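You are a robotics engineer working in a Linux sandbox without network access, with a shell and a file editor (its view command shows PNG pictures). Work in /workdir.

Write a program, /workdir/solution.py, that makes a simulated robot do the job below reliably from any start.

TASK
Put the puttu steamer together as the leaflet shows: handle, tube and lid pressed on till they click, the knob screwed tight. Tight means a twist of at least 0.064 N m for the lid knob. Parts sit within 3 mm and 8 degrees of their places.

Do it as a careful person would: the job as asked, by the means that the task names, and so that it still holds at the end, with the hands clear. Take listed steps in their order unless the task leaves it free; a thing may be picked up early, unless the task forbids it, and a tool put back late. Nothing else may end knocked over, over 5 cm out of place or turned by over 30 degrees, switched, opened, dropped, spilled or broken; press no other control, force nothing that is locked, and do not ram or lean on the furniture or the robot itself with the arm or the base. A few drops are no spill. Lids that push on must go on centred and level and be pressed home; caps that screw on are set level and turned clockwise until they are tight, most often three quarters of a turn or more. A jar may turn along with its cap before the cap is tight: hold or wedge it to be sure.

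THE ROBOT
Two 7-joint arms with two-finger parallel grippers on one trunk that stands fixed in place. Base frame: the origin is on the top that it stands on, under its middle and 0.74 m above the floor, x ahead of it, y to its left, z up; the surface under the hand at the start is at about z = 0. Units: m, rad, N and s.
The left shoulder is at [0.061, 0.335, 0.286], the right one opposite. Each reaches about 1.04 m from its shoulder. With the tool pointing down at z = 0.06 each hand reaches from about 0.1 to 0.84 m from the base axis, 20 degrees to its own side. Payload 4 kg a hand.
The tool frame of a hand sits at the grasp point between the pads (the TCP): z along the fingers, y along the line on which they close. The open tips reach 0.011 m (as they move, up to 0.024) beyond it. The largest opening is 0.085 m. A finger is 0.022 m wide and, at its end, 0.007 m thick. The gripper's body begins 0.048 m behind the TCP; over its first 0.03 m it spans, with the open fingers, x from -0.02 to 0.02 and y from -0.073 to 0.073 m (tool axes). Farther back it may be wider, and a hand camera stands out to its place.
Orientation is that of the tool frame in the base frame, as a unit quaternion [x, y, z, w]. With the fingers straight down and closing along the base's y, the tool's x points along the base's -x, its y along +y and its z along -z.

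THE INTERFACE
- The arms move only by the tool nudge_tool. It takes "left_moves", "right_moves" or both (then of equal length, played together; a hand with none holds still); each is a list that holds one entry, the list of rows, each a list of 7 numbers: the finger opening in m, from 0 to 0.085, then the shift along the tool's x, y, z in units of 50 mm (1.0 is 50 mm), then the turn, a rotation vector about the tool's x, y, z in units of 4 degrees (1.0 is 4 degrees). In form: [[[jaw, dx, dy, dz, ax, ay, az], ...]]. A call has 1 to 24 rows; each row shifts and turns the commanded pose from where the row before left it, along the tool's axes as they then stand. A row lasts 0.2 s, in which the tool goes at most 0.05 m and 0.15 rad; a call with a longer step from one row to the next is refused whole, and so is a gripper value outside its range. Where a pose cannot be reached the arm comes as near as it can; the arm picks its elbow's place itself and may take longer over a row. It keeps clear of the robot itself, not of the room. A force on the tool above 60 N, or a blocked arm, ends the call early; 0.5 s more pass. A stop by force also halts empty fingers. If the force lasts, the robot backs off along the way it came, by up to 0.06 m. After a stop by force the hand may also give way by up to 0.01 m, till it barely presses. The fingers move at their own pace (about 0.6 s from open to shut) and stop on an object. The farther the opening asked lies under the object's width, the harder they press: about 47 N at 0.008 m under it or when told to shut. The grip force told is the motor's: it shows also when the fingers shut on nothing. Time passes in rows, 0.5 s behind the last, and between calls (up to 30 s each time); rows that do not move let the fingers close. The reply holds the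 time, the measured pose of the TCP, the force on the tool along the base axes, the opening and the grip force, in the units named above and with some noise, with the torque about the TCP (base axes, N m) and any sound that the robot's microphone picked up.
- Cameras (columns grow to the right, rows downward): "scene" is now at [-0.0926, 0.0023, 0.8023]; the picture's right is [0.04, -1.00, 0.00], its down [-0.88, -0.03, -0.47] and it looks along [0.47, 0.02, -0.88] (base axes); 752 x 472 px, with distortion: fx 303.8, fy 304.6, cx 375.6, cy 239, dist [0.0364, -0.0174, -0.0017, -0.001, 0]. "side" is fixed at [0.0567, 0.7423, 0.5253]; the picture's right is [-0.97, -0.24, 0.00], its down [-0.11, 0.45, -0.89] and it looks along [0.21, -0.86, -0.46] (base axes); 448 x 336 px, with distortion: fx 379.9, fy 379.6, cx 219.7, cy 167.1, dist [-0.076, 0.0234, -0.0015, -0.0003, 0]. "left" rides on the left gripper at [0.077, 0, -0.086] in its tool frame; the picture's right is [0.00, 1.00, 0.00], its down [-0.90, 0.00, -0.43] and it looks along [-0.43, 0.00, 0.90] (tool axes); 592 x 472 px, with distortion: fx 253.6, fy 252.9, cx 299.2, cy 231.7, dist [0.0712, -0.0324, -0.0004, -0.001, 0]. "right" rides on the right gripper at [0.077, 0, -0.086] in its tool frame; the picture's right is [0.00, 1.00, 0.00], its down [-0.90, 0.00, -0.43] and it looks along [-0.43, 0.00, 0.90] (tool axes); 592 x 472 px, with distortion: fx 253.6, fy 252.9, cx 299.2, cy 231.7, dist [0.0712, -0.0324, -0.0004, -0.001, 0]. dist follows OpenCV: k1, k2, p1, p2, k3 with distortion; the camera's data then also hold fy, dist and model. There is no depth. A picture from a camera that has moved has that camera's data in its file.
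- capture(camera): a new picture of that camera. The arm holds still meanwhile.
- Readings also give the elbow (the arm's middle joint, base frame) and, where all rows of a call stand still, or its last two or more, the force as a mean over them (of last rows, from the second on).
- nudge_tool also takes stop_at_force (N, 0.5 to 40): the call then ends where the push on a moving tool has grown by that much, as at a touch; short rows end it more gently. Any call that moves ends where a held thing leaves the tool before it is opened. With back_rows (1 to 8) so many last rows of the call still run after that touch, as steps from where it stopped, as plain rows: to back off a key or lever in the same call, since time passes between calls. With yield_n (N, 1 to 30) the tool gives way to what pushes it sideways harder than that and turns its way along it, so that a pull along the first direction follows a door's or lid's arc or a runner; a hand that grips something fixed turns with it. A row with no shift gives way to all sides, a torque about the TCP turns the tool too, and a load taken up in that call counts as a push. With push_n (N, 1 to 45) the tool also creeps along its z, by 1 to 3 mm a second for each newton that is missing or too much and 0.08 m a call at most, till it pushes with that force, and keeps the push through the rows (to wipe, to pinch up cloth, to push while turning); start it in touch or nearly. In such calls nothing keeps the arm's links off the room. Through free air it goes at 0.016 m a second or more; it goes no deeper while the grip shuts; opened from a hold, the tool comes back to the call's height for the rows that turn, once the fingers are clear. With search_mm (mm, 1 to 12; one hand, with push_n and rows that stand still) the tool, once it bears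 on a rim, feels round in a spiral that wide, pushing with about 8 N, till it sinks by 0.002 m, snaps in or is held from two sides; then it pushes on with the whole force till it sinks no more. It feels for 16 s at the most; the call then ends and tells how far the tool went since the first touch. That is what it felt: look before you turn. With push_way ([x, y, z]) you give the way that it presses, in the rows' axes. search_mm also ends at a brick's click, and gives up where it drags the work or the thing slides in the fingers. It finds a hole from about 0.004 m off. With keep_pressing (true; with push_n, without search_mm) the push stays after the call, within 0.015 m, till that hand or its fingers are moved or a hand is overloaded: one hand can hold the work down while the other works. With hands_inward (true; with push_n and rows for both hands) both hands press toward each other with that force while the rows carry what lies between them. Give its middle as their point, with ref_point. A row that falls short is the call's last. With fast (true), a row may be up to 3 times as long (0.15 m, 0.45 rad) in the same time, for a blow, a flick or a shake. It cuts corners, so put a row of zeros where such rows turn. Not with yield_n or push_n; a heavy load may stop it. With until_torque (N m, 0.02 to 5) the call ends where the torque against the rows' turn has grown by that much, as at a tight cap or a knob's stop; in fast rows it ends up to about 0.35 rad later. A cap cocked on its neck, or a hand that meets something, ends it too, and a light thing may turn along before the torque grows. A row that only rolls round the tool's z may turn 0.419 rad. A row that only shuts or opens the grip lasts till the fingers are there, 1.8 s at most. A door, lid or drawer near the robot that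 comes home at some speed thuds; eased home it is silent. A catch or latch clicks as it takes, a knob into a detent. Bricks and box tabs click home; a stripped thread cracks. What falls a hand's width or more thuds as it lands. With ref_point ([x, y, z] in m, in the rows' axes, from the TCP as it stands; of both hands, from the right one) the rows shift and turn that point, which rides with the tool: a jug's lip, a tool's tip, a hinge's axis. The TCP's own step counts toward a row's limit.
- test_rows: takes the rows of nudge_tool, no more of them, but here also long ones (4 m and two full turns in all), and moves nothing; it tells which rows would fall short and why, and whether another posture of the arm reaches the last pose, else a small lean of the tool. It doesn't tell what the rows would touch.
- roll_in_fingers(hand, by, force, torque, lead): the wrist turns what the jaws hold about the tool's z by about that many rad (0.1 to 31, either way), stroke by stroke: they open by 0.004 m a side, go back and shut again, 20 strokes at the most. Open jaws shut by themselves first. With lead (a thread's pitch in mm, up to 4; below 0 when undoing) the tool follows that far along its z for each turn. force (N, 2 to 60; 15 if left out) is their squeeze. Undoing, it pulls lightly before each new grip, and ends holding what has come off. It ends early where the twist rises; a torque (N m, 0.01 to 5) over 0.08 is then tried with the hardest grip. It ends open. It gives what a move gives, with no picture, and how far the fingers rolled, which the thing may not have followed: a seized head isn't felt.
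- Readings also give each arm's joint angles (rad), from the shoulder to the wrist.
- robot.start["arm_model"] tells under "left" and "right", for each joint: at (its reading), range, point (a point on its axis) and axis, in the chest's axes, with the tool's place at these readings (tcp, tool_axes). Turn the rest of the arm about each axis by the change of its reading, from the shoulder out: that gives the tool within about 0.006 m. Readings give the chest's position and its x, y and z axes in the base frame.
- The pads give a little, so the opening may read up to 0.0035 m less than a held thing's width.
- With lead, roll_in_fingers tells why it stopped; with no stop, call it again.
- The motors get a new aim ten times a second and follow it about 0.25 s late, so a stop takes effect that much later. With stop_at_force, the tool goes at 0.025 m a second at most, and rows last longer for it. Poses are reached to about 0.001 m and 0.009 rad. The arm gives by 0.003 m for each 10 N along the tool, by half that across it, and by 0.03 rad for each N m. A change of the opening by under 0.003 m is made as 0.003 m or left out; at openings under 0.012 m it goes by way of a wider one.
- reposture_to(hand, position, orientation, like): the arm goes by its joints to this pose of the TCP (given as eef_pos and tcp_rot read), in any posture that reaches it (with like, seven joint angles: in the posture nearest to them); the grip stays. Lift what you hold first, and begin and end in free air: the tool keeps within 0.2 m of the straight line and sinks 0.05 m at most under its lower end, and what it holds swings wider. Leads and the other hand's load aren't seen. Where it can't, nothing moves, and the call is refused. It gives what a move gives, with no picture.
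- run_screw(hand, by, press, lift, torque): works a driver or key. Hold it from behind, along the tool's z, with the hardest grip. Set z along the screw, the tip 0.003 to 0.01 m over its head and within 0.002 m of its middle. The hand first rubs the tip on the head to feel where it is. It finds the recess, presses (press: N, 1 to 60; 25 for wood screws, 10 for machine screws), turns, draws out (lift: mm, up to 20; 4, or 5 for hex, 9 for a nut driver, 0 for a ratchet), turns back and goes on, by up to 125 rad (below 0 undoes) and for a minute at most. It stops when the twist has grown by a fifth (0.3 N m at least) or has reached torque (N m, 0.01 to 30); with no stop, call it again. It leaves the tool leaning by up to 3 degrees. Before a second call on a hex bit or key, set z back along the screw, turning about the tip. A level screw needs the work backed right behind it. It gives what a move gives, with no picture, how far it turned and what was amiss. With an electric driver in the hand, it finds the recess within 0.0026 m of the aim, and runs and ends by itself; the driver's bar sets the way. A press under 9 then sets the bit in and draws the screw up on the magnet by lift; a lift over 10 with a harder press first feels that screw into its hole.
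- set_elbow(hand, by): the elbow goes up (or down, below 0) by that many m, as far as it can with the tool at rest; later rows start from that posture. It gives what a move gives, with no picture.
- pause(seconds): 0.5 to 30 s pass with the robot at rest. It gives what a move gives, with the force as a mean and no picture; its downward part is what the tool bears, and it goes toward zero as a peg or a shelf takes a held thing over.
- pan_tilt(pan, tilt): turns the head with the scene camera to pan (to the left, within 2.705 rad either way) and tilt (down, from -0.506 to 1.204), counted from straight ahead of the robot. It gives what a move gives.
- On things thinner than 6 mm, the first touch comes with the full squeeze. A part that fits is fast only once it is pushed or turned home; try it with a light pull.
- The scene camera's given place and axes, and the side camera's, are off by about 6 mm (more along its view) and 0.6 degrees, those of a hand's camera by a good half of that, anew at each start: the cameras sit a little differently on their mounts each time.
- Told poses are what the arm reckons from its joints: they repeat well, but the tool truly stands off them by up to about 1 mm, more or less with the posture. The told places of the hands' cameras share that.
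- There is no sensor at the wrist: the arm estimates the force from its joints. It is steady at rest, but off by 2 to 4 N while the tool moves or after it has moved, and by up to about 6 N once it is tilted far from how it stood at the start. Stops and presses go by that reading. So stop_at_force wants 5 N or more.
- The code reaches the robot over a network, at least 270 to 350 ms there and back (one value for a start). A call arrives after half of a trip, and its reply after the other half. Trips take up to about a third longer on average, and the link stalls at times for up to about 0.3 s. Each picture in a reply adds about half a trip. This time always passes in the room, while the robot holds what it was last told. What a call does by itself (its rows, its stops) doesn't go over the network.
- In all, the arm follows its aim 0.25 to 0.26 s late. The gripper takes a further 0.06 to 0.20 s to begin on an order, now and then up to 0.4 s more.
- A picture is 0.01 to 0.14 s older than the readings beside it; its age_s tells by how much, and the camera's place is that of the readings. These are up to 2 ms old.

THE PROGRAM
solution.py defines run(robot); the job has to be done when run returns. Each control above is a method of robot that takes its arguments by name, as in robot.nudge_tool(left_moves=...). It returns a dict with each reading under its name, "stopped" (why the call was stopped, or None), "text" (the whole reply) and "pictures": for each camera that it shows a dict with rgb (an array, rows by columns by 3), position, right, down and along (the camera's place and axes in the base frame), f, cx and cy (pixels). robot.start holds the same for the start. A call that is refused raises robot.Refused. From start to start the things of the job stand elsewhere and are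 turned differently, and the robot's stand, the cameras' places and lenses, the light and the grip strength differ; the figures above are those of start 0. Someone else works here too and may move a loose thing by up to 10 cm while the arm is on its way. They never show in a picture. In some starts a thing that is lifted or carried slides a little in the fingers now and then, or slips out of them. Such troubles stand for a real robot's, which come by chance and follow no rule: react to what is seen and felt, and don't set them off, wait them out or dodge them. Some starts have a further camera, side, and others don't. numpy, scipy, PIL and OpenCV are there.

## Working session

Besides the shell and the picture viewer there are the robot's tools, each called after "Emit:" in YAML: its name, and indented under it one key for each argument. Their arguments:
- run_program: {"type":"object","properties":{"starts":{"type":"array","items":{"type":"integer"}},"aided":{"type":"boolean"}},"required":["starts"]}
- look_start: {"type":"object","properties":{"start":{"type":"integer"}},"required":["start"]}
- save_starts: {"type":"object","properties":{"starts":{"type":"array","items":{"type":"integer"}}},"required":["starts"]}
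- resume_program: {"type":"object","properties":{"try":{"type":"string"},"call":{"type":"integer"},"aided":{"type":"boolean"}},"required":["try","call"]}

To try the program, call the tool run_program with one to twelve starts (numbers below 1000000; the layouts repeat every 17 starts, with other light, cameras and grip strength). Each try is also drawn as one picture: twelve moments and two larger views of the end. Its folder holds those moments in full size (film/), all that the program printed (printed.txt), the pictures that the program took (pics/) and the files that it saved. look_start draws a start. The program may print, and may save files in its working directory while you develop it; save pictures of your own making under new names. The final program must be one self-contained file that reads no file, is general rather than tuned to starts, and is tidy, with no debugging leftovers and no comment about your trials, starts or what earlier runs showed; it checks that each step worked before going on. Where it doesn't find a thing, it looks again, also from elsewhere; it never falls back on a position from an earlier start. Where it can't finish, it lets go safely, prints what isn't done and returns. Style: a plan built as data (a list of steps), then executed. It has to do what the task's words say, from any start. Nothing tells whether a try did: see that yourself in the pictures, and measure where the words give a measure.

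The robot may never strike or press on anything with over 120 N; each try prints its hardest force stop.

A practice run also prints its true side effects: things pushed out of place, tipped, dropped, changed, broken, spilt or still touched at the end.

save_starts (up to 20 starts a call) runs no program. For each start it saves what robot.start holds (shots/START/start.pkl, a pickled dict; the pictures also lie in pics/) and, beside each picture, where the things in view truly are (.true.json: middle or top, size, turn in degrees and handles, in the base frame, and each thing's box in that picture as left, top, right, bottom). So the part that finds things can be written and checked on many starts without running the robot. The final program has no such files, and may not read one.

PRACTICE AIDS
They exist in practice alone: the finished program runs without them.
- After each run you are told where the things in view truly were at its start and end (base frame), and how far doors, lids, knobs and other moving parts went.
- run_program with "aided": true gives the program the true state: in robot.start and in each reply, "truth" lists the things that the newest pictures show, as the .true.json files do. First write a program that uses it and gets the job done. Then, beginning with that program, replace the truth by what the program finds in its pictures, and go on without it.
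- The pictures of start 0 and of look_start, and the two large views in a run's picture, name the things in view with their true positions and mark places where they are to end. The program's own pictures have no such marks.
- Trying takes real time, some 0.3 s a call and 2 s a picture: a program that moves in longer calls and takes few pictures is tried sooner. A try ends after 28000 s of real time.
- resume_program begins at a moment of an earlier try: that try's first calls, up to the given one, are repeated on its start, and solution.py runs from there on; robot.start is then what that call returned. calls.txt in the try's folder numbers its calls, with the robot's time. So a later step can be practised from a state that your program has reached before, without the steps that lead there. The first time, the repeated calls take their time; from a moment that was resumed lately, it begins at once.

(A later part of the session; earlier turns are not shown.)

```bash
cd /workdir && cat src/g_arm.py src/e_hand.py
```

```text
# ---------------------------------------------------------------- moving the arms

ROOMY = 0.02
HEADROOM = 0.05

Load = namedtuple("Load", "name place grasp lay", defaults=(np.eye(3),))
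Reach = namedtuple("Reach", "cost q")
Option = namedtuple("Option", "cost arm grasp q stages")


class Arm:
    """One arm: its readings, what it holds, and moves that keep clear of the room and the other arm."""

    SWIVELS = (0.0, 0.35, -0.35, 0.7, -0.7, 1.1, -1.1)

    def __init__(self, rig, hand):
        self.rig, self.room, self.hand = rig, rig.room, hand
        start = rig.robot.start
        self.chain = Chain(start["arm_model"][hand], pose(start["chest position"], np.array(start["chest axes"]).T))
        self.side = np.sign(self.chain.shoulder[1])
        self.jaw, self.load, self.claim, self.aim = WIDEST, None, None, None
        rest = pose((0.40, self.side * 0.37, 0.53), frame((0.8, 0, -0.6), X))
        self.rest = self.chain.solve(rest[None], np.zeros(1), np.ones(1))[0][0]

    other = property(lambda self: next(a for a in self.rig.arms if a is not self))
    q = property(lambda self: np.array(self.reading("joint angles")))
    tool = property(lambda self: pose(self.reading("eef_pos"), Rotation.from_quat(self.reading("tcp_rot")).as_matrix()))
    width = property(lambda self: self.reading("gripper_width"))
    aimed = property(lambda self: self.tool if self.aim is None else self.aim)
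    held = property(lambda self: self.tool @ self.load.place)
    grasp = property(lambda self: self.load.grasp._replace(tool=inverse(self.load.place)))

    def reading(self, name):
        return self.rig.readings[f"{self.hand}_{name}"]

    def bulk(self, loaded=True):
        """The hand's balls in the tool's axes, with what it holds."""
        balls = hand_balls(round(self.width, 3))
        if self.load is None or not loaded:
            return balls
        skin = apply(self.load.place, SHAPES[self.load.name].skin(12 * MM))
        return np.vstack([balls, np.c_[skin, np.full(len(skin), 2 * MM)]])

    def balls(self, q=None, bulk=None):
        """All of the arm's balls in the base's axes, as it stands or in another posture."""
        joints, _, tools = self.chain.forward((self.q if q is None else q)[None])
        hand = carried(self.tool[None] if q is None else tools, self.bulk() if bulk is None else bulk)
        return np.vstack([arm_balls(joints)[0], hand[0]])

    def sweep(self, q, stages, bulk):
        """The balls that the arm takes up as it goes on from a posture through these poses."""
        postures = itertools.accumulate(stages, lambda q, T: self.chain.settle(q[None], T[None])[0][0], initial=q)
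        return np.vstack([self.balls(q, bulk) for q in postures])

    def obstacles(self, as_it_stands=False):
        """The rest of the robot; the other arm is taken to be at rest unless it has claimed a space."""
        other = self.other
        taken = other.balls() if as_it_stands else other.balls(other.rest) if other.claim is None else other.claim
        return np.vstack([self.rig.fixed, taken])

    def clearance(self, balls, obstacles, but=(), floor=HEADROOM):
        return np.minimum(self.room.clearance(balls, but, floor), apart(balls, obstacles))

    def link_room(self, joints, tools, obstacles):
        """The clearance of the upper arm and the forearm, also from the hand."""
        links = arm_balls(joints)
        palm = tools[:, None, :3, 3] - tools[:, None, :3, 2] * np.array([0.02, 0.09, 0.16])[:, None]
        fold = (length(palm[:, :, None] - links[:, None, :6, :3]) - 0.15).min((1, 2))
        return np.minimum(self.clearance(links[:, 2:], obstacles, floor=0).min(1), fold)

    def hand_room(self, tools, bulk, obstacles, but=(), floor=HEADROOM):
        """The clearance of the hand's bulk at each pose, told up to a little over what counts as roomy."""
        hulls, groups = bundles(bulk)
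        near = (self.clearance(carried(tools, hulls), obstacles, but, floor) < 1.5 * ROOMY)[:, groups]
        clear = np.full(near.shape, 1.5 * ROOMY)
        if near.any():
            clear[near] = self.clearance(carried(tools, bulk)[near], obstacles, but, floor)
        return np.minimum(clear.min(1), 1.5 * ROOMY)

    def raised(self, tools, bulk, obstacles):
        """Each pose lifted into free air, or as near to that as it gets."""
        rises = shifted(tools[:, None], np.arange(0, 0.16, 0.02)[:, None] * Z)
        room = self.hand_room(rises.reshape(-1, 4, 4), bulk, obstacles).reshape(rises.shape[:2])
        return rises[np.arange(len(tools)), np.minimum(room, ROOMY).round(3).argmax(1)]

    def reach(self, goals, also=(), obstacles=None, since=None):
        """For each goal the cheapest posture that can go on through the poses in also, and its cost."""
        obstacles = self.obstacles() if obstacles is None else obstacles
        choices = np.array(list(itertools.product(range(len(goals)), self.SWIVELS, (1, -1)))).reshape(-1, 3)
        index = choices[:, 0].astype(int)
        q, ok = self.chain.solve(goals[index], choices[:, 1], choices[:, 2])
        worst = np.full(len(q), np.inf)
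        going = q.copy()
        for stage in (goals, *also):
            live = np.flatnonzero(ok)
            going[live], there = self.chain.settle(going[live], stage[index[live]], 0 if stage is goals else 5)
            joints, _, tools = self.chain.forward(going[live])
            margin = np.minimum((self.chain.slack(going[live]) - 0.06) / 0.25,
                                (self.link_room(joints, tools, obstacles) - ROOMY) / 0.03)
            ok[live] = there & (margin > 0) & (abs(going[live, 5]) > 0.15)
            worst[live] = np.minimum(worst[live], margin)
        way = abs(q - (self.q if since is None else since))
        cramped = np.clip(0.25 - self.chain.forward(q)[0][:, 5, 0], 0, None) + 0.1 * np.clip(abs(q[:, 4]) - 1.6, 0, None)
        cost = (0.5 * way.max(1) + 0.1 * way.sum(1) + 0.8 * choices[:, 1] ** 2 + 8 * cramped
                + 2 * np.clip(1 - worst, 0, 1))
        cost = np.where(ok, cost, np.inf).reshape(len(goals), 2 * len(self.SWIVELS))
        return Reach(cost.min(1), q[cost.argmin(1) + cost.shape[1] * np.arange(len(goals))])

    def options(self, grasp, tools, onward, but=(), leaving=False, since=None):
        """The ways to come to one of these poses with open fingers and make a motion, or the reverse; best first."""
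        obstacles, opened, shut = self.obstacles(), hand_balls(grasp.opening), hand_balls(grasp.width)
        for bulk, back in ((opened, 0), (shut, 0), (opened, 0.015), (opened, 0.035)):
            tools = tools[self.hand_room(backed(tools, back), bulk, obstacles, but, 0) > 0.8 * MM]
        tools = tools[self.hand_room(onward @ tools, shut, obstacles, but, 0) > 0.8 * MM]
        if not len(tools):
            return []
        narrow = np.clip(1 - self.hand_room(tools, opened, obstacles, (*but, "board"), -1) / 0.015, 0, 1)
        before = backed(tools, 0.05)
        stages = [self.raised(before, opened, obstacles), before, tools, onward @ tools][::-1 if leaving else 1]
        reach = self.reach(stages[0], stages[1:], obstacles, since)
        cost = grasp.cost + reach.cost + 4 * narrow
        return [Option(cost[k], self, grasp, reach.q[k], [stage[k] for stage in stages])
                for k in np.argsort(cost) if np.isfinite(cost[k])]

    def route(self, goal):
        """Postures that lead from here to the goal through free air, or None."""
        bulk, obstacles = self.bulk(), self.obstacles(True)

        def room(q):
            joints, _, tools = self.chain.forward(q)
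            return np.minimum(self.link_room(joints, tools, obstacles), self.hand_room(tools, bulk, obstacles))

        ends = np.array([self.q, goal])
        at_ends = room(ends)
        if at_ends[1] < 0:
            return None

        def free(a, b):
            q = np.linspace(a, b, 2 + int(abs(b - a) @ (25, 25, 20, 20, 15, 15, 5)))
            needed = np.clip(at_ends - 2 * MM + 0.05 * abs(q[:, None] - ends).max(2), None, ROOMY).min(1)
            return (room(q[::4]) > needed[::4]).all() and (room(q) > needed).all()

        tools = self.chain.forward(ends)[2]
        hints = [self.chain.settle(ends, shifted(tools, lift * Z))[0] for lift in (0.06, 0.14, 0.24)]
        return connect(*ends, free, hints, (self.chain.low + 0.08, self.chain.high - 0.08), self.rig.dice)

    def travel(self, goal, onward=()):
        """Go by the joints to a posture, if there is a way; the other arm makes room, also for the onward poses."""
        other = self.other
        if other.claim is None and apart(self.sweep(goal, onward, self.bulk()), other.balls()).min() < 0.05:
            other.park()
        return self.cross(goal) or (other.claim is None and other.park() and self.cross(goal))

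    def park(self):
        """Go to rest at the side; tells whether the arm moved."""
        return abs(self.q - self.rest).max() > 0.05 and self.cross(self.rest)

    def cross(self, goal):
        """Follow a route to a posture, planning anew if the arm strays from it; tells whether it got there."""
        for _ in range(3):
            route = self.route(goal)
            if route is None or self.follow(route):
                return route is not None
        return False

    def follow(self, route):
        stops = [route[0], *(q for a, b in itertools.pairwise(route)
                             for q in np.linspace(a, b, 2 + int(abs(b - a).max() / 0.9))[1:])]
        for here, there in itertools.pairwise(stops):
            if abs(self.q - here).max() > 0.4:
                return False
            self.swing_to(there)
        return True

    def swing_to(self, q, splits=2):
        T = self.chain.forward(q[None])[2][0]
        try:
            self.call("reposture_to", hand=self.hand, position=T[:3, 3].tolist(), like=q.tolist(),
                      orientation=Rotation.from_matrix(T[:3, :3]).as_quat().tolist())
            self.aim = T
        except self.rig.robot.Refused:
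            if splits:
                self.swing_to((self.q + q) / 2, splits - 1)
                self.swing_to(q, splits - 1)
            else:
                self.move(T)

    def move(self, goal, step=0.02, still=0, **options):
        """Take the tool straight to a pose; tells whether a touch ended the move."""
        start = self.aimed
        distance, angle = gap(start, goal)
        count = int(max(1, np.ceil(distance / step), np.ceil(angle / 0.1)))
        poses = [between(start, goal, k / count) for k in range(count + 1)]
        steps = [untwist(inverse(a) @ b) for a, b in itertools.pairwise(poses)] + [np.zeros(6)] * still
        rows = [[float(self.jaw), *(v[:3] / 0.05).tolist(), *(v[3:] / (4 * DEG)).tolist()] for v in steps]
        touched = any(self.call("nudge_tool", **{f"{self.hand}_moves": [rows[k:k + 24]]}, **options)
                      for k in range(0, len(rows), 24))
        self.aim = None if touched or "push_n" in options else goal
        return touched

    def place(self, goal):
        """Take the tool to a pose in free air as exactly as the arm can."""
        for _ in range(3):
            self.move(goal, 0.01)
            distance, angle = gap(self.tool, goal)
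            if distance < 0.9 * MM and angle < 0.6 * DEG:
                return
            self.aim = None

    def feel(self, goal, step=MM, force=6):
        """Move gently to a pose; tells whether a touch came first."""
        return self.move(goal, step, stop_at_force=force)

    def push(self, force, **options):
        """Press straight down."""
        self.move(self.aimed, still=3, push_n=force, push_way=(-self.tool[2, :3]).tolist(), **options)

    def centre_wrist(self):
        self.follow([self.q, np.r_[self.q[:6], 0]])

    def ease(self):
        """Take back what the arm gives under a downward push."""
        if self.reading("ft_force")[2] > 6:
            self.move(shifted(self.aimed, 0.25 * MM * self.reading("ft_force")[2] * Z))

    def grip(self, opening):
        self.jaw = opening
        self.move(self.aimed)

    def release(self, opening):
        self.ease()
        self.load = None
        self.grip(opening)

    def withdraw(self):
        """Leave a tight spot: an empty hand backs away along its fingers, then the hand rises into free air."""
        obstacles, self.claim = self.obstacles(True), None
        if self.load is None and self.hand_room(self.tool[None], self.bulk(), obstacles)[0] < ROOMY / 2:
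            self.move(backed(self.tool, 0.05))
        for _ in range(2):
            free = self.raised(self.tool[None], self.bulk(), obstacles)[0]
            if gap(self.tool, free)[0] > MM:
                self.move(free)

    def call(self, control, **arguments):
        """Run a control; tells whether it ended at a touch, and raises where it ended badly."""
        self.aim = None
        reply = self.rig.call(control, **arguments)
        stopped = reply["stopped"] or ""
        if self.load and ("left the tool" in stopped or self.width < 0.4 * self.load.grasp.width):
            name, self.load = self.load.name, None
            raise Trouble(f"the {name} left the fingers")
        faults = [key for key in reply if "out of reach" in key or "leant on" in key]
        touched = "changed by as much" in stopped or "torque grew" in stopped
        if faults or (stopped and not touched and "left the tool" not in stopped and "search_mm" not in arguments):
            raise Trouble(f"the {self.hand} arm stopped: {stopped or faults[0]}")
        return touched


def connect(start, goal, free, hints, limits, dice):
    """A free way between two postures: straight, by a pair of hinted postures, or where two random trees meet."""
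    def shortened(way):
        if len(way) < 3:
            return way
        return way[:1] + shortened(way[next(k for k in range(len(way) - 1, 0, -1) if k == 1 or free(way[0], way[k])):])

    for way in ([start, goal], *([start, *np.clip(pair, *limits), goal] for pair in hints)):
        if all(free(a, b) for a, b in itertools.pairwise(way)):
            return shortened(way)
    trees = [[[start]], [[goal]]]
    for k in range(300):
        mine, theirs = trees[k % 2], trees[1 - k % 2]
        aim = np.clip(start + dice.random() * (goal - start) + dice.normal(0, 0.3 + k / 300, 7), *limits)
        branch = min(mine, key=lambda way: length(way[-1] - aim))
        tip = branch[-1] + (aim - branch[-1]) * min(1, dice.uniform(0.15, 0.9) / length(aim - branch[-1]))
        if not free(branch[-1], tip):
            continue
        mine.append(branch + [tip])
        meet = min(theirs, key=lambda way: length(way[-1] - tip))
        if free(tip, meet[-1]):
            return shortened((mine[-1] + meet[::-1])[::1 if k % 2 == 0 else -1])
    return None


class Rig:
    """The robot's two arms, its newest readings and the sounds that it has heard."""

    def __init__(self, robot, room):
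        self.robot, self.room = robot, room
        self.readings, self.sounds = dict(robot.start), []
        self.dice = np.random.default_rng(0)
        self.arms = [Arm(self, hand) for hand in HANDS]
        self.fixed = np.vstack([MAST, *(foot_balls(arm.chain) for arm in self.arms)])

    def call(self, control, **arguments):
        reply = getattr(self.robot, control)(**arguments)
        self.readings.update(reply)
        if reply.get("heard"):
            self.sounds.append(str(reply["heard"]))
        return reply


# ---------------------------------------------------------------- the robot's bulk, as balls (x, y, z, radius)

WIDEST = 0.085
LENS = pose((0.077, 0, -0.086), frame((-0.43, 0, 0.90), Y))


def beads(a, b, count):
    return np.linspace(a, b, count, dtype=float)


def fingertip(opening):
    """How far the fingertips reach beyond the TCP at this opening."""
    return np.sqrt(0.06 ** 2 - (opening / 2 - 0.005) ** 2) - 0.0358


@functools.cache
def hand_balls(opening):
    """The gripper with its camera and the wrist's last link, in the tool's axes."""
    s, tip = opening / 2 / MM, fingertip(opening) / MM
    swung = np.arctan2(tip + 32, s - 5) - np.arctan2(43, 37.5)
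    knee = (30.6 + 31.7 * np.cos(swung - 0.12), -83 + 31.7 * np.sin(swung - 0.12))
    finger = [[(x, s + y, tip, 0) for x in (-11, -5.5, 0, 5.5, 11) for y in (0, 7)]]
    for x in (-7.5, 0, 7.5):
        finger.append(beads((x, s + 3.5, tip - 3.5, 3.5), (x, s + 3.5, tip - 33, 3.5), 6))
    for side in (-1, 1):
        finger += [beads((2 * side, s + 7, tip - 21, 6), (5 * side, s + 15, tip - 44, 9), 3),
                   beads((13 * side, s + 8, tip - 45, 7), (13 * side, 13, -72, 7), 5),
                   beads((7 * side, s + 25, tip - 51, 8), (7 * side, *knee, 9), 5)]
    finger = np.vstack(finger)
    body = [[(x, y, -67, 15) for x in (-14, 14) for y in (-14, 0, 14)],
            [(0, y, -80, 23) for y in (-22, 22)], beads((0, 0, -100, 41), (0, 0, -255, 42), 6),
            [(-44, y, z, 15) for y in (-8, 8) for z in (-86, -104)], beads((40, 0, -102, 9), (65, 0, -102, 9), 3),
            beads((80, 0, -93, 19), (86, 0, -105, 19), 2), [(54, y, -146, 21) for y in (-32, -11, 11, 32)]]
    return np.vstack([finger, finger * (1, -1, 1, 1), *body]) * MM


def arm_balls(joints):
    """The upper arm and the forearm, from the joints' places of each posture."""
    shoulder, elbow, wrist = joints[:, 1, None], joints[:, 3, None], joints[:, 5, None]
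    centres = np.concatenate([shoulder + np.linspace(0.2, 1, 7)[:, None] * (elbow - shoulder),
                              elbow + np.linspace(1 / 6, 1, 6)[:, None] * (wrist - elbow)], 1)
    radii = np.array([66, 66, 62, 62, 62, 66, 68, 62, 55, 48, 46, 54, 58]) * MM
    return np.concatenate([centres, np.broadcast_to(radii[:, None], (len(joints), len(radii), 1))], 2)


def carried(tools, balls):
    """Balls given in the tool's axes, for each of the tool's poses."""
    centres = balls[:, :3] @ tools[:, :3, :3].transpose(0, 2, 1) + tools[:, None, :3, 3]
    return np.concatenate([centres, np.broadcast_to(balls[:, 3:], (len(tools), len(balls), 1))], 2)


def bundles(balls):
    """Larger balls that each hold a group of neighbours, and the group of each given ball."""
    return split_up(np.ascontiguousarray(balls).tobytes())


@functools.lru_cache(64)
def split_up(data):
    balls = np.frombuffer(data).reshape(-1, 4)
    hulls, groups, waiting = [], np.zeros(len(balls), int), [np.arange(len(balls))]
    while waiting:
        members = waiting.pop()
        centres, radii = balls[members, :3], balls[members, 3]
        low, high = centres.min(0), centres.max(0)
        size = (length(centres - (low + high) / 2) + radii).max()
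        if size < max(0.05, 1.3 * radii.max()) or len(members) < 6:
            groups[members] = len(hulls)
            hulls.append(np.r_[(low + high) / 2, size])
        else:
            lower = (centres < (low + high) / 2)[:, np.argmax(high - low)]
            waiting += [members[lower], members[~lower]]
    return np.array(hulls), groups


def foot_balls(chain):
    x, y, z = chain.shoulder
    return np.vstack([beads((x, y, 0, 0.049), (x, y, 0.15, 0.05), 6), beads((x, y, 0.19, 0.06), (x, y, z, 0.066), 3)])


MAST = np.vstack([[(0, 0, 0.03, 0.06), (0.035, 0, 0.12, 0.045), (-0.08, 0, 0.82, 0.11)],
                  beads((-0.01, 0, 0.1, 0.045), (-0.06, 0, 0.75, 0.045), 14)])
```

```bash
cd /workdir && cat src/l_eyes.py; cat dev/spy.py; cat dev/crowd.py
```

```text
# ---------------------------------------------------------------- keeping track of the things

def likeness(body, finish, views, others):
    """How much what shows of a body has the colour of this finish."""
    points, values = apply(body.T, body.shape.skin(2 * MM)), []
    for view in views:
        seen = points[view.shows(points)]
        for shape, T in [(body.shape, body.T), *others]:
            seen = seen[~shape.hides(apply(inverse(T), seen + MM * unit(view.eye - seen)), apply(inverse(T), view.eye))]
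        if len(seen):
            values.extend(view.sample(view.finishes[finish], view.project(seen)[None])[0])
    return np.mean(values) if values else 0.0


class Eyes(Cameras):
    """Finds the things and keeps the room's poses true to the pictures."""

    def update(self, views, names, near=None):
        """Find these things anew, the known ones only where they lie near a place and show in a view."""
        room = self.room
        for name in names:
            if name in room.mounted or any(arm.load and arm.load.name == name for arm in self.rig.arms):
                continue
            place = room.centre(name) if name in room.poses else None
            if place is not None and (near is not None and length(place - near) > 0.2
                                      or not any(view.shows(place[None])[0] for view in views)):
                continue
            search = Search(room, name, views)
            find = search.find if near is None or name in STANDING else search.measure
            for body in map(find, [None] if place is None else [place, None]):
                if body and body.likely:
                    room.poses[name] = body.T
                    break

    def find_boards(self, views):
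        self.room.boards = []
        while len(self.room.boards) < 4 and (body := Search(self.room, "board", views).find()) and body.likeness > 0.4:
            self.room.boards.append(body.T)

    def calibrate(self):
        """Learn how the cameras truly sit on their mounts, from views of the pot from all sides."""
        room, views = self.room, []
        self.mounts.update({camera: np.eye(4) for camera in self.mounts})
        for arm in self.rig.arms:
            own, target = [], room.poses["pot"][:3, 3] + 0.08 * Z
            for _ in range(4):
                own.append(self.look(target, 0.2, (15, 35, 50), unlike(own, target, roll=1.2), "pot", arm))
            views += own
        overview = self.glance()
        for reaches in ((12, 10, 8, 6, 5, 4, 3, 2, 2), (4, 3, 2, 2)):
            pot = Search(room, "pot", views).measure(room.centre("pot"))
            if pot is None:
                break
            boards = [Body(SHAPES["board"], T, UPRIGHT) for T in room.boards]
            fit([pot, *boards], overview + views, room.solids(but=("pot",)), reaches, calibrate=True)
            room.poses["pot"], room.boards = pot.T, [board.T for board in boards]
        if pot is None or not pot.plain:
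            room.poses.pop("pot")
            raise Trouble("the views of the pot do not agree")
        return overview + views

    def study(self, name, place):
        """Look at a place from two sides; the views, if they plainly show the thing there or close by."""
        room, views, shape = self.room, [], self.room.shape(name)
        distance = 0.15 + shape.radius
        for _ in range(5):
            views.append(self.look(place, distance, (10, 25, 40), unlike(views, place), name))
            body = Search(room, name, views).measure(place, aloft=place[2] > max(0.06, shape.centre[2] + 0.015))
            if not (body and body.plain):
                views = views[-1:]
                body = Search(room, name, views).measure()
                if not (body and body.likely):
                    break
            place, room.poses[name] = body.centre, body.T
            close = sum(length(view.eye - place) < 1.7 * distance for view in views)
            if close > (1 if body.sure and body.lead > 10 else 2):
                return None if self.mistaken(name, body, views) else views
        return None

    def mistaken(self, name, body, views):
        """Whether another part of like colour and size fits a body's place better; it is then noted there."""
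        room = self.room
        del room.poses[name]
        for other in set(SEATS) - {name, *room.mounted}:
            if name != "pot" and rivals(name, other) and abs(SHAPES[other].radius - body.shape.radius) < 16 * MM:
                rival = Search(room, other, views).measure(body.centre)
                if rival and length(rival.centre - body.centre) < 0.015 and rival.evidence > body.evidence:
                    room.poses[other] = rival.T
                    return True
        room.poses[name] = body.T
        return False

    def leads(self, name):
        """Places where a thing may be, each from a wider search than the one before."""
        room, tried = self.room, []
        if name in room.poses:
            yield room.centre(name)
        elif name in SEATS and "pot" in room.poses:
            self.inspect(name)
            if name in room.poses or name in room.mounted:
                yield room.centre(name) if name in room.poses else None
        for gather in (self.glance, self.roam):
            room.poses.pop(name, None)
            views = gather()
            for _ in range(3):
                if body := Search(room, name, views, tried).find():
                    tried.append(body.centre)
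                    yield body.centre

    def locate(self, name):
        """Measure closely where a thing is, and its neighbours; the views that did it."""
        for place in self.leads(name):
            if name in self.room.mounted:
                return []
            if views := self.study(name, place):
                if name != "pot":
                    self.update(views, [other for other in THINGS[1:] if other != name], place)
                return views
        for other in SEATS:
            self.room.poses.pop(other, None)
        raise Trouble(f"the {name} is nowhere to be seen")

    def stirs(self, name, before):
        """Whether a thing moves by itself: whether its part of the scene camera's view changes more than the table."""
        table = before.within(*self.room.bounds) * before.unmasked > 0.5
        thing = before.cover(SHAPES[name], self.room.poses[name]) > 0
        for view in self.snap(*["scene"] * 3) if thing.any() else ():
            change = np.log((view.image.mean(2) + 8) / (before.image.mean(2) + 8))
            change = abs(cv2.GaussianBlur(change - np.median(change), (0, 0), 0.8))
            if np.percentile(change[thing], 97) > 2.5 * np.percentile(change[table], 97):
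                return True
        return False

    def spot(self, name, view, within=0.04):
        """Find a thing by one view alone, close to where it was."""
        place = self.room.centre(name)
        body = Search(self.room, name, [view]).measure(place)
        if not (body and body.plain and length(body.centre - place) < within):
            raise Trouble(f"the {name} is not where it was")
        self.room.note(name, body.T)

    def steamer(self, views, spread, others=()):
        """The steamer where it was, free to shift only in those directions that these views tell well."""
        body = Body(self.room.steamer, self.room.poses["pot"])
        rays = [unit(body.centre - view.eye)[:2] for view in views if len(body.edges(view, others).points) > 60]
        told, ways = np.linalg.eigh(sum((np.eye(2) - np.outer(ray, ray) for ray in rays), np.zeros((2, 2))))
        body.axes = frame(Z, np.r_[ways[:, 0], 0])
        body.spread = np.r_[np.where(told > 0.35, spread[:2], 0.03 * MM), spread[2:]]
        return body

    def confirm(self, name, views):
        """Check that a thing still is where it was, in the last of these views too, and measure it with them all."""
        room = self.room
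        body = self.steamer(views, UNMOVED) if name == "pot" else Body(SHAPES[name], room.poses[name])
        fit([body], views, room.solids(but=(name,)))
        if not (body.steady if name == "pot" else body.plain):
            raise Trouble(f"the {name} is not where it was")
        room.note(name, body.T)

    def watch_seat(self, arm):
        """Bring the other hand's camera to see the held part and its seat from the side, and measure both."""
        name, views = arm.load.name, self.snap(arm.hand)
        mouth = self.room.seat(name, SEATS[name].entry + 0.01)

        def slantwise(cameras):
            x, y, _ = apply(inverse(mouth), cameras[:, :3, 3]).T
            return 10 * abs(np.arctan2(abs(y), x) - 40 * DEG)

        wish = slantwise if name == "handle" else unlike(views, mouth[:3, 3], 70 * DEG)
        self.gauge(arm, views + [self.look(mouth[:3, 3], 0.18, (55, 70, 80), wish, "pot", arm.other)])

    def gauge(self, arm, views, steamer=True):
        """Measure how the part sits in this arm's fingers, and with it the steamer."""
        room, name, tool = self.room, arm.load.name, arm.tool
        pot = [self.steamer(views, UNMOVED, [(SHAPES[name], arm.held)])] if steamer else []
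        others = room.solids(but=("pot",) if steamer else ())
        pads = pose((fingertip(arm.width) - 8 * MM) * Z)
        planned = inverse(arm.load.grasp.tool @ pads)
        slid = untwist(inverse(pads) @ arm.load.place @ inverse(planned)) * (1, 0, 1, 0, 1, 0)

        def guess(slide):
            return Body(SHAPES[name], tool @ pads @ twist(slid + slide) @ planned, GRIPPED, tool[:3, :3])

        part = guess(np.zeros(6))
        fit([part, *pot], views, others)
        for good, pivots in (("sure", (-0.2, 0, 0.2)), ("plain", (-1.0, -0.7, -0.45, 0.45, 0.7, 1.0))):
            if not getattr(part, good):
                slides = itertools.product((-5 * MM, 0, 5 * MM), [0], (-4 * MM, 0, 4 * MM, 8 * MM), [0], pivots, [0])
                part = best_fit([part, *(guess(np.array(slide)) for slide in slides)], views, room.solids())
                fit([part, *pot], views, others)
        if not all(body.steady for body in (part, *pot)):
            raise Trouble(f"the {name} or the steamer is not where it was")
        arm.load = arm.load._replace(place=inverse(tool) @ part.T)
        room.poses.update(("pot", body.T) for body in pot)

    def inspect(self, name, views=()):
        """Count a part to the steamer only if views show it on its way home; tells whether they do."""
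        if views and self.examine(name, views):
            return True
        target, views = self.room.seat(name, SEATS[name].entry)[:3, 3], []
        for _ in range(2):
            views.append(self.look(target, 0.2, (40, 55, 70), unlike(views, target, 60 * DEG), "pot"))
        if not self.examine(name, views) and name not in self.room.poses:
            body = Search(self.room, name, views).measure(target, aloft=True)
            if body and body.plain:
                self.room.poses[name] = body.T
        return name in self.room.mounted

    def examine(self, name, views):
        room, seat = self.room, SEATS[name]
        room.mount(name, None)
        others, trials = room.solids(but=("pot",)), []
        for height in (None, *np.linspace(seat.home, seat.entry, min(5, 2 + int((seat.entry - seat.home) / 0.007)))):
            part = [] if height is None else [Body(SHAPES[name], room.seat(name, height))]
            trials.append([self.steamer(views, UPRIGHT, [(SHAPES[name], room.seat(name, seat.home))]), *part])
            fit(trials[-1], views, others)
        steamer, *found = max(trials, key=lambda bodies: sum(body.evidence for body in bodies))
        if steamer.steady:
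            room.poses["pot"] = steamer.T
        for part in found:
            if name == "ring":  # by its edges alone it might be taken for its ledge
                part.likeness = likeness(part, FINISHES[name], views, room.solids())
            (x, y, z), off = (inverse(room.seat(name, 0)) @ part.T)[:3, 3], swerve(name, part.T, room.poses["pot"])
            if part.steady and np.hypot(x, y) < 3 * MM and off < 10 * DEG and z < (seat.entry + seat.loose) / 2 + seat.give:
                room.mount(name, pose((seat.out, 0, seat.home if z < seat.home + 2.5 * MM else z)))
            elif part.plain:
                room.poses[name] = part.T
        return name in room.mounted


# ==== practice logging only ====
import pickle, time, traceback
KEY={'pot':'puttu pot','handle':'pot handle','ring':'gasket ring','disc':'steam disc','tube':'puttu tube','sleeve':'wooden grip sleeve','lid':'tube lid','knob':'lid knob','leaflet':'puttu steamer leaflet'}
np.set_printoptions(precision=1,suppress=True,linewidth=200)
class S:
    n=0;t=0;truth={};views=[];snaps=[];depth=0;job=None;log=open('log.txt','w');replies=[];stop=None
def L(*a):
    S.log.write(f'{S.n:3d} {S.t:4.0f} '+' '*S.depth+' '.join(str(x) for x in a)+'\n');S.log.flush()
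class Proxy:
    def __init__(p,r):
        p.r=r;p.Refused=r.Refused;p.start=r.start;p.note(r.start)
    def note(p,r):
        for t in r.get('truth') or []:
            for k,n in KEY.items():
                if n==t['name']: S.truth[k]=dict(t,at=S.n)
        S.t=r.get('time_s',S.t)
    def __getattr__(p,name):
        def f(**k):
            S.n+=1
            try: r=getattr(p.r,name)(**k)
            except p.Refused as e: L('REFUSED',name,str(e)[:200]);raise
            p.note(r);S.replies.append((S.n,name,k,{a:b for a,b in r.items() if a not in('pictures','truth')}))
            extra={a:b for a,b in r.items() if not a.startswith(('left_','right_','chest','head','text','truth','pictures','time_s')) and b and 'joints allow' not in a}
            opts={a:b for a,b in k.items() if a in('stop_at_force','push_n','search_mm','by')}
            if extra or opts:
                h=k.get('hand') or ('left' if 'left_moves' in k else 'right')
                L(' >',name,h,opts,f"z {r[h+'_eef_pos'][2]*1e3:.1f} F",np.array(r[h+'_ft_force']),f"w {r[h+'_gripper_width']*1e3:.1f}",str(extra)[:420]) if h+'_eef_pos' in r else L(name,extra)
            return r
        return f
def err(name,T):
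    t=S.truth.get(name)
    if not t: return ''
    if name=='pot':
        yaw=t['yaw']*DEG;c=np.array(t['centre'])-0.0115*heading(yaw)
        return f"e{(T[:2,3]-c[:2])*1e3} yaw{wrap(np.arctan2(T[1,0],T[0,0])-yaw)/DEG:+.1f}"+('' if t['at']>=S.n-1 else '(old)')
    return f"e{(apply(T,SHAPES[name].centre)-t['centre'])*1e3} tilt {angle_between(T[:3,2],Z)/DEG:.1f}/{t['tilt']:.1f}"+('' if t['at']>=S.n-1 else '(old)')
def bname(b): return next((k for k,s in SHAPES.items() if s is b.shape),'pot')
def bdesc(b):
    if b is None: return 'None'
    n=bname(b);return f"{n} s{b.support:.2f} w{b.weakest:.2f} l{b.likeness:.2f} ev{b.evidence:.0f} lead{min(b.lead,999):.0f} @{b.centre*1e3} "+(err(n,b.T) if n in KEY and n!='leaflet' else '')
_view=Cameras.view
def view(self,picture,camera):
    v=_view(self,picture,camera);v.index=len(S.views)
    S.views.append(dict(n=S.n,camera=camera,told=v.told,balls=np.float32(v.balls),picture={k:x for k,x in picture.items() if k!='rgb'},truth=dict(S.truth)));return v
Cameras.view=view
def pack(a):
    if isinstance(a,View): return ('view',a.index)
    if isinstance(a,Arm): return ('arm',a.hand)
    if isinstance(a,(list,tuple)) and a and isinstance(a[0],View): return ('views',[v.index for v in a])
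    return tuple(a) if isinstance(a,tuple) else a
def state():
    j=S.job;r=j.room
    return dict(n=S.n,poses=dict(r.poses),mounted=dict(r.mounted),boards=list(r.boards),table=(r.back,r.right,r.left),mounts=dict(j.eyes.mounts),truth=dict(S.truth),
        readings={k:v for k,v in j.rig.readings.items() if k not in('pictures','truth')},loads=[a.load and (a.load.name,a.load.place,tuple(a.load.grasp)) for a in j.rig.arms])
def wrapm(cls,name,after=None,snap=False,show=True):
    f=getattr(cls,name)
    def g(self,*a,**k):
        if snap: S.snaps.append(dict(state(),what=name,args=[pack(x) for x in a],kw=k,extra=(self.name,pack(self.views),self.shunned) if cls is Search else None))
        tag=f'#{len(S.snaps)-1}' if snap else ''
        if show: L(name,tag,*[x for x in a if isinstance(x,str)],*[x.hand for x in a if isinstance(x,Arm)],f'cpu{time.process_time():.0f}')
        S.depth+=1
        try: r=f(self,*a,**k)
        except Trouble as e:
            if not getattr(e,'told',0): L('!! TROUBLE',e);e.told=1
            raise
        finally: S.depth-=1
        if after: after(self,r,tag,*a,**k)
        return r
    setattr(cls,name,g)
_fit=fit;last=[]
def fit(bodies,views,*a,**k):
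    _fit(bodies,views,*a,**k);last[:]=bodies
    if S.showfit: L('.',' | '.join(bdesc(b) for b in bodies if bname(b)!='board'),len(views))
S.showfit=False
def loud(cls,name):
    f=getattr(cls,name)
    def g(*a,**k):
        old,S.showfit=S.showfit,True
        try: return f(*a,**k)
        finally: S.showfit=old
    setattr(cls,name,g)
def quiet(f):
    def g(*a,**k):
        old,S.showfit=S.showfit,False
        try: return f(*a,**k)
        finally: S.showfit=old
    return g
best_fit=quiet(best_fit)
for m in ('fitted','refined'): setattr(Search,m,quiet(getattr(Search,m)))
for m in ('gauge','confirm','examine','calibrate'): loud(Eyes,m)
_find=Search.find
wrapm(Search,'find',lambda s,r,tag,*a,**k:s.name!='board' and L('find',tag,s.name,len(s.views),'->',bdesc(r)),True,False)
_spied=Search.find;_measure=Search.measure
def measure(self,*a,**k):
    Search.find=_find
    try: return _measure(self,*a,**k)
    finally: Search.find=_spied
Search.measure=measure
wrapm(Search,'measure',lambda s,r,tag,*a,**k:L('meas',tag,s.name,len(s.views),'->',bdesc(r)),True,False)
for m in ('gauge','confirm'): wrapm(Eyes,m,None,True)
wrapm(Eyes,'examine',lambda s,r,tag,name,*a:L(' =',r,s.room.mounted[name][:3,3]*1e3 if r else ''),True)
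wrapm(Eyes,"stirs",lambda s,r,*a:L(" =",r),True);wrapm(Eyes,"mistaken",lambda s,r,*a:r and L(" MISTAKEN"),False,False)
wrapm(Eyes,'calibrate',lambda s,r,*a:L('mounts',*[(c,untwist(T)*np.r_[[1e3]*3,[1/DEG]*3]) for c,T in s.mounts.items()]))
for m in ('locate','inspect','roam'): wrapm(Eyes,m)
wrapm(Hands,'close_on',lambda s,r,tag,arm,grasp,T:L(f'  held {arm.hand} w{arm.width*1e3:.1f}/{grasp.width*1e3:.1f} lean{angle_between(grasp.tool[:3,2],-Z)/DEG:.0f} tilt{angle_between(arm.tool[:3,2],-Z)/DEG:.0f} off',untwist(inverse(T@grasp.tool)@arm.tool)[:3]*1e3),False,False)
for m in ('hand_over','set_down'): wrapm(Hands,m)
wrapm(Hands,'choose',None,True,False)
wrapm(Job,'roomy_turn',lambda s,r,tag:L('turn',round(r/DEG)),False,False)
for m in ('recover','engage'): wrapm(Job,m)
wrapm(Job,'stroke',lambda s,r,tag,arm,*a:L('stroke',round(r[0],2),r[1],np.round(arm.q[2:],2).tolist()),False,False)
ATTEMPTS=6
_carry=carry_out
def carry_out(job,step):
    S.job=job;L('=====',step.text,f'cpu{time.process_time():.0f}');return _carry(job,step)
_print=print
def print(*a,**k):
    L('PRINT',*a);_print(*a,**k)
_run=run
def run(robot):
    try: _run(Proxy(robot))
    except Exception: L(traceback.format_exc());raise
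    finally: import resource;L('rss',resource.getrusage(0).ru_maxrss//1024,'cpu',time.process_time());pickle.dump(dict(views=S.views,snaps=S.snaps,replies=S.replies,start={k:v for k,v in robot.start.items() if k!='pictures'}),open('spy.pkl','wb'))
exec(open('/workdir/dev/data.py').read())
import mock
W=pickle.load(open('/workdir/dev/worlds.pkl','rb'))
ORDER=['handle','ring','disc','tube','sleeve','lid','knob']
LAYS={'handle':[(0,0),(90,0),(180,0),(270,0)],'ring':[(0,0)],'disc':[(0,0),(136,0)],'tube':[(91,0)],'sleeve':[(0,0),(90,0)],'lid':[(0,0),(162,0)],'knob':[(0,0),(66,0),(180,0)]}
mode,seed,count=sys.argv[1],int(sys.argv[2]),int(sys.argv[3]);rng=np.random.default_rng(seed);stat={}
for it in range(count):
    n=rng.integers(17);w=W[n];name=ORDER[it%7]
    job=Job.__new__(Job);job.room=room=Room();job.rig=Rig(types.SimpleNamespace(start=pickle.load(open(f'/workdir/shots/{n}/start.pkl','rb'))),room);job.eyes=Eyes(job.rig);job.hands=Hands(job.rig,job.eyes)
    room.back,room.right,room.left=w['table'];room.boards=w['boards'];room.poses=dict(w['poses'])
    room.poses['pot']=room.poses['pot']@turn(Z,job.roomy_turn())
    for k in ORDER[:ORDER.index(name)]: room.mount(k,pose((SEATS[k].out,0,SEATS[k].home)))
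    sh=SHAPES[name];c0=room.centre(name)
    for _ in range(300):
        if mode=='move': R=room.poses[name][:3,:3] if name=='tube' else rotation(Z*rng.uniform(0,6.3));c=c0+heading(rng.uniform(0,6.3))*rng.uniform(0.04,0.1);lay=0
        else:
            lay=LAYS[name][rng.integers(len(LAYS[name]))][0];R=rotation(Z*rng.uniform(0,6.3))@rotation(X*lay*DEG);u=rng.random();c=u*c0+(1-u)*room.centre('pot')+rng.normal(0,0.05,3)
        z=-(sh.points@R[2]).min();T=pose(np.r_[(c-R@sh.centre)[:2],z],R)
        if any(SHAPES['board'].distance(apply(inverse(B),apply(T,sh.points))).min()<0 for B in room.boards): T=shifted(T,0.01*Z)
        P=apply(T,sh.points)
        if all(s.distance(apply(inverse(U),P)).min()>(0.005 if mode=='move' else 0) for o,s,U in room.things(but=(name,'board'))) and apart(np.c_[P,0*P[:,0]],job.rig.fixed).min()>0: break
    room.poses[name]=T;seat=SEATS[name]
    target=Target(room.seat(name,seat.loose+3*MM)@spins(name),seat.entry-seat.loose+0.04)
    t0=time.time()
    try: take=job.hands.choose(name,target);r='direct' if job.hands.leaves(take.arm,take.grasp,target) else 'pass' if any(job.hands.partners(take.arm.other,name,take.grasp,target)) else 'aside'
    except Trouble:
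        r='NONE';near=sorted([(round(s.distance(apply(inverse(U),P)).min()*1e3),o) for o,s,U in room.things(but=(name,'board'))]+[(round(apart(np.c_[P,0*P[:,0]],job.rig.fixed).min()*1e3),'robot')])[:2]
        print(n,name,lay,apply(T,sh.centre),near,f'{time.time()-t0:.0f}s',flush=True)
    stat.setdefault(name,[]).append(r)
for k,v in stat.items(): print(k,{r:v.count(r) for r in set(v)})
```

```bash
cd /workdir && cat dev/sub.py && cat dev/dry.py | head -60 && cat dev/mock.py | head -80; grep -h "left the fingers" runs/0{29,30,31,32}_*/log.txt | grep TROUBLE | head -30
```

```text
def sub(f,a,b,n=1):
    f='/workdir/src/'+f+'.py' if '/' not in f else f
    s=open(f).read();assert s.count(a)==n,(f,a,s.count(a));open(f,'w').write(s.replace(a,b))
def cut(f,a,b,new):
    """replace from the start of a up to (not including) b"""
    f='/workdir/src/'+f+'.py' if '/' not in f else f
    s=open(f).read();assert s.count(a)==1,(f,a,s.count(a));i=s.index(a);j=len(s) if b is None else s.index(b,i+1);open(f,'w').write(s[:i]+new+s[j:])
"""Offline run of the whole plan with perfect eyes and a kinematic robot."""
exec(open('/workdir/dev/data.py').read())
import mock
W=pickle.load(open('/workdir/dev/worlds.pkl','rb'))
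class M(mock.Mock):
    want=0
    def pause(m,seconds): m.r['time_s']+=seconds;return dict(m.r)
    def capture(m,camera): m.pics+=1;return {'pictures':{camera:m.start['pictures'][camera]}}
    def nudge_tool(m,**k):
        if 'until_torque' in k:
            m.strokes=getattr(m,'strokes',0)+1
            if m.strokes>2: return dict(m.r,stopped='the torque grew')
        try: r=super().nudge_tool(**k)
        except AssertionError: return dict(m.r,**{'out of reach':1})
        for h in HANDS:
            if h+'_moves' in k and k[h+'_moves'][0][-1][0]==0: r[h+'_gripper_width']=m.r[h+'_gripper_width']=m.want.get(h,0)
            elif h+'_moves' in k and m.shut.get(h): m.want[h]=0
            if h+'_moves' in k: m.shut[h]=k[h+'_moves'][0][-1][0]==0
            if m.C[h].slack(np.array(m.r[h+'_joint angles']))<0: print('   LIMIT',h,np.array(m.r[h+'_joint angles']))
        r['heard']='snap' if 'push_n' in k else None
        return r
    def roll_in_fingers(m,**k): return dict(m.r,**{'fingers rolled':3})
def fakeview(self,picture,camera):
    T=self.rig.arms[HANDS.index(camera)].tool@LENS if camera in HANDS else np.eye(4)
    return types.SimpleNamespace(pose=T,eye=T[:3,3])
Cameras.view=fakeview
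def measure_table(room,view): room.back,room.right,room.left=world['table']
def update(self,views,names=(),near=None):
    if near is None: self.room.poses.update({k:world['poses'][k] for k in names if k not in self.room.mounted and k not in self.room.poses})
Eyes.update=update
def find_boards(self,views): self.room.boards=world['boards']
Eyes.find_boards=find_boards
def calibrate(self):
    for arm in self.rig.arms:
        own,target=[],self.room.poses['pot'][:3,3]+0.08*Z
        for _ in range(4): own.append(self.look(target,0.2,(15,35,50),unlike(own,target,roll=1.2),'pot',arm))
    return self.glance()
Eyes.calibrate=calibrate
def study(self,name,place):
    views=[]
    for _ in range(2): views.append(self.look(place,0.15+self.room.shape(name).radius,(10,25,40),unlike(views,place),name))
    return views
Eyes.study=study;Eyes.stirs=lambda s,k,v:n==6;Eyes.spot=lambda *a,**k:None;Eyes.confirm=lambda *a:None;Eyes.gauge=lambda *a,**k:None
def examine(self,name,views):
    s=SEATS[name];self.room.mount(name,pose((s.out,0,s.home if name in seen else s.loose)));seen.add(name);return True
Eyes.examine=examine
_c=Hands.close_on
def close_on(self,arm,grasp,T):
    self.rig.robot.want[arm.hand]=grasp.width;tool=T@grasp.tool
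    log.append(f'{arm.hand[0]}:w{grasp.width*1e3:.0f} lean{angle_between(grasp.tool[:3,2],-Z)/DEG:.0f} tilt{angle_between(tool[:3,2],-Z)/DEG:.0f}');_c(self,arm,grasp,T);self.rig.robot.want[arm.hand]=grasp.width
Hands.close_on=close_on
_p=print
def print(*a,**k):
    if not (a and isinstance(a[0],dict)): _p(*a,**k)
ATTEMPTS=2
_r=Job.roomy_turn
def roomy(s):
    a=_r(s);log.append(f'turn{a/DEG:.0f}');return a
Job.roomy_turn=roomy
def displace(room,name,rng):
import pickle,json,glob,copy,sys
import numpy as np
class Refused(Exception): pass
class Mock:
    Refused=Refused
    def __init__(m,s,n):
        m.s=s;m.start=pickle.load(open(f'/workdir/shots/{n}/start.pkl','rb'));m.r=dict(m.start);del m.r['pictures']
        m.start['truth']=truth(n);m.calls=0
        m.C={h:s.Chain(m.start['arm_model'][h],s.pose(m.start['chest position'],np.array(m.start['chest axes']).T)) for h in s.HANDS}
    def setq(m,h,q):
        T=m.C[h].forward(q[None])[2][0];m.r[h+'_joint angles']=list(q);m.r[h+'_eef_pos']=list(T[:3,3]);m.r[h+'_tcp_rot']=list(m.s.Rotation.from_matrix(T[:3,:3]).as_quat())
    def T(m,h): return m.s.pose(m.r[h+'_eef_pos'],m.s.Rotation.from_quat(m.r[h+'_tcp_rot']).as_matrix())
    def reposture_to(m,hand,position,orientation,like):
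        m.calls+=1;m.r['time_s']+=1+abs(np.array(like)-m.r[hand+'_joint angles']).max()/0.35;m.setq(hand,np.array(like));return dict(m.r)
    def nudge_tool(m,**k):
        m.calls+=1
        for h in m.s.HANDS:
            for row in k.get(h+'_moves',[[]])[0]:
                T=m.T(h)@m.s.twist(np.r_[np.array(row[1:4])*0.05,np.array(row[4:])*4*np.pi/180])
                q,ok=m.C[h].settle(np.array([m.r[h+'_joint angles']]),T[None],8);assert ok[0];m.setq(h,q[0]);m.r[h+'_gripper_width']=row[0];m.r['time_s']+=0.2
        return dict(m.r)
    def pan_tilt(m,pan,tilt): return dict(m.r)
    def capture(m,camera):
        p=dict(m.start['pictures'][camera])
        if camera!='scene':
            C=m.T(camera)@m.s.LENS;p.update(position=C[:3,3],right=C[:3,0],down=C[:3,1],along=C[:3,2])
        return {'pictures':{camera:p},'truth':m.start['truth']}
def truth(n):
    out=[]
    for f in sorted(glob.glob(f'/workdir/shots/{n}/pics/*.true.json')):
        for t in json.load(open(f))['things']:
            if not any(t['name']==o['name'] and np.allclose(t['centre'],o['centre']) for o in out): out.append(t)
    return out
if __name__=='__main__':
    import os;sys.path.insert(0,'/workdir');import solution as s
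    os.makedirs('/tmp/mock',exist_ok=True);os.chdir('/tmp/mock')
    for n in sys.argv[1:]:
        m=Mock(s,int(n));s.run(m);print('calls',m.calls)
176  375  !! TROUBLE the handle left the fingers
 24   40  !! TROUBLE the tube left the fingers
```

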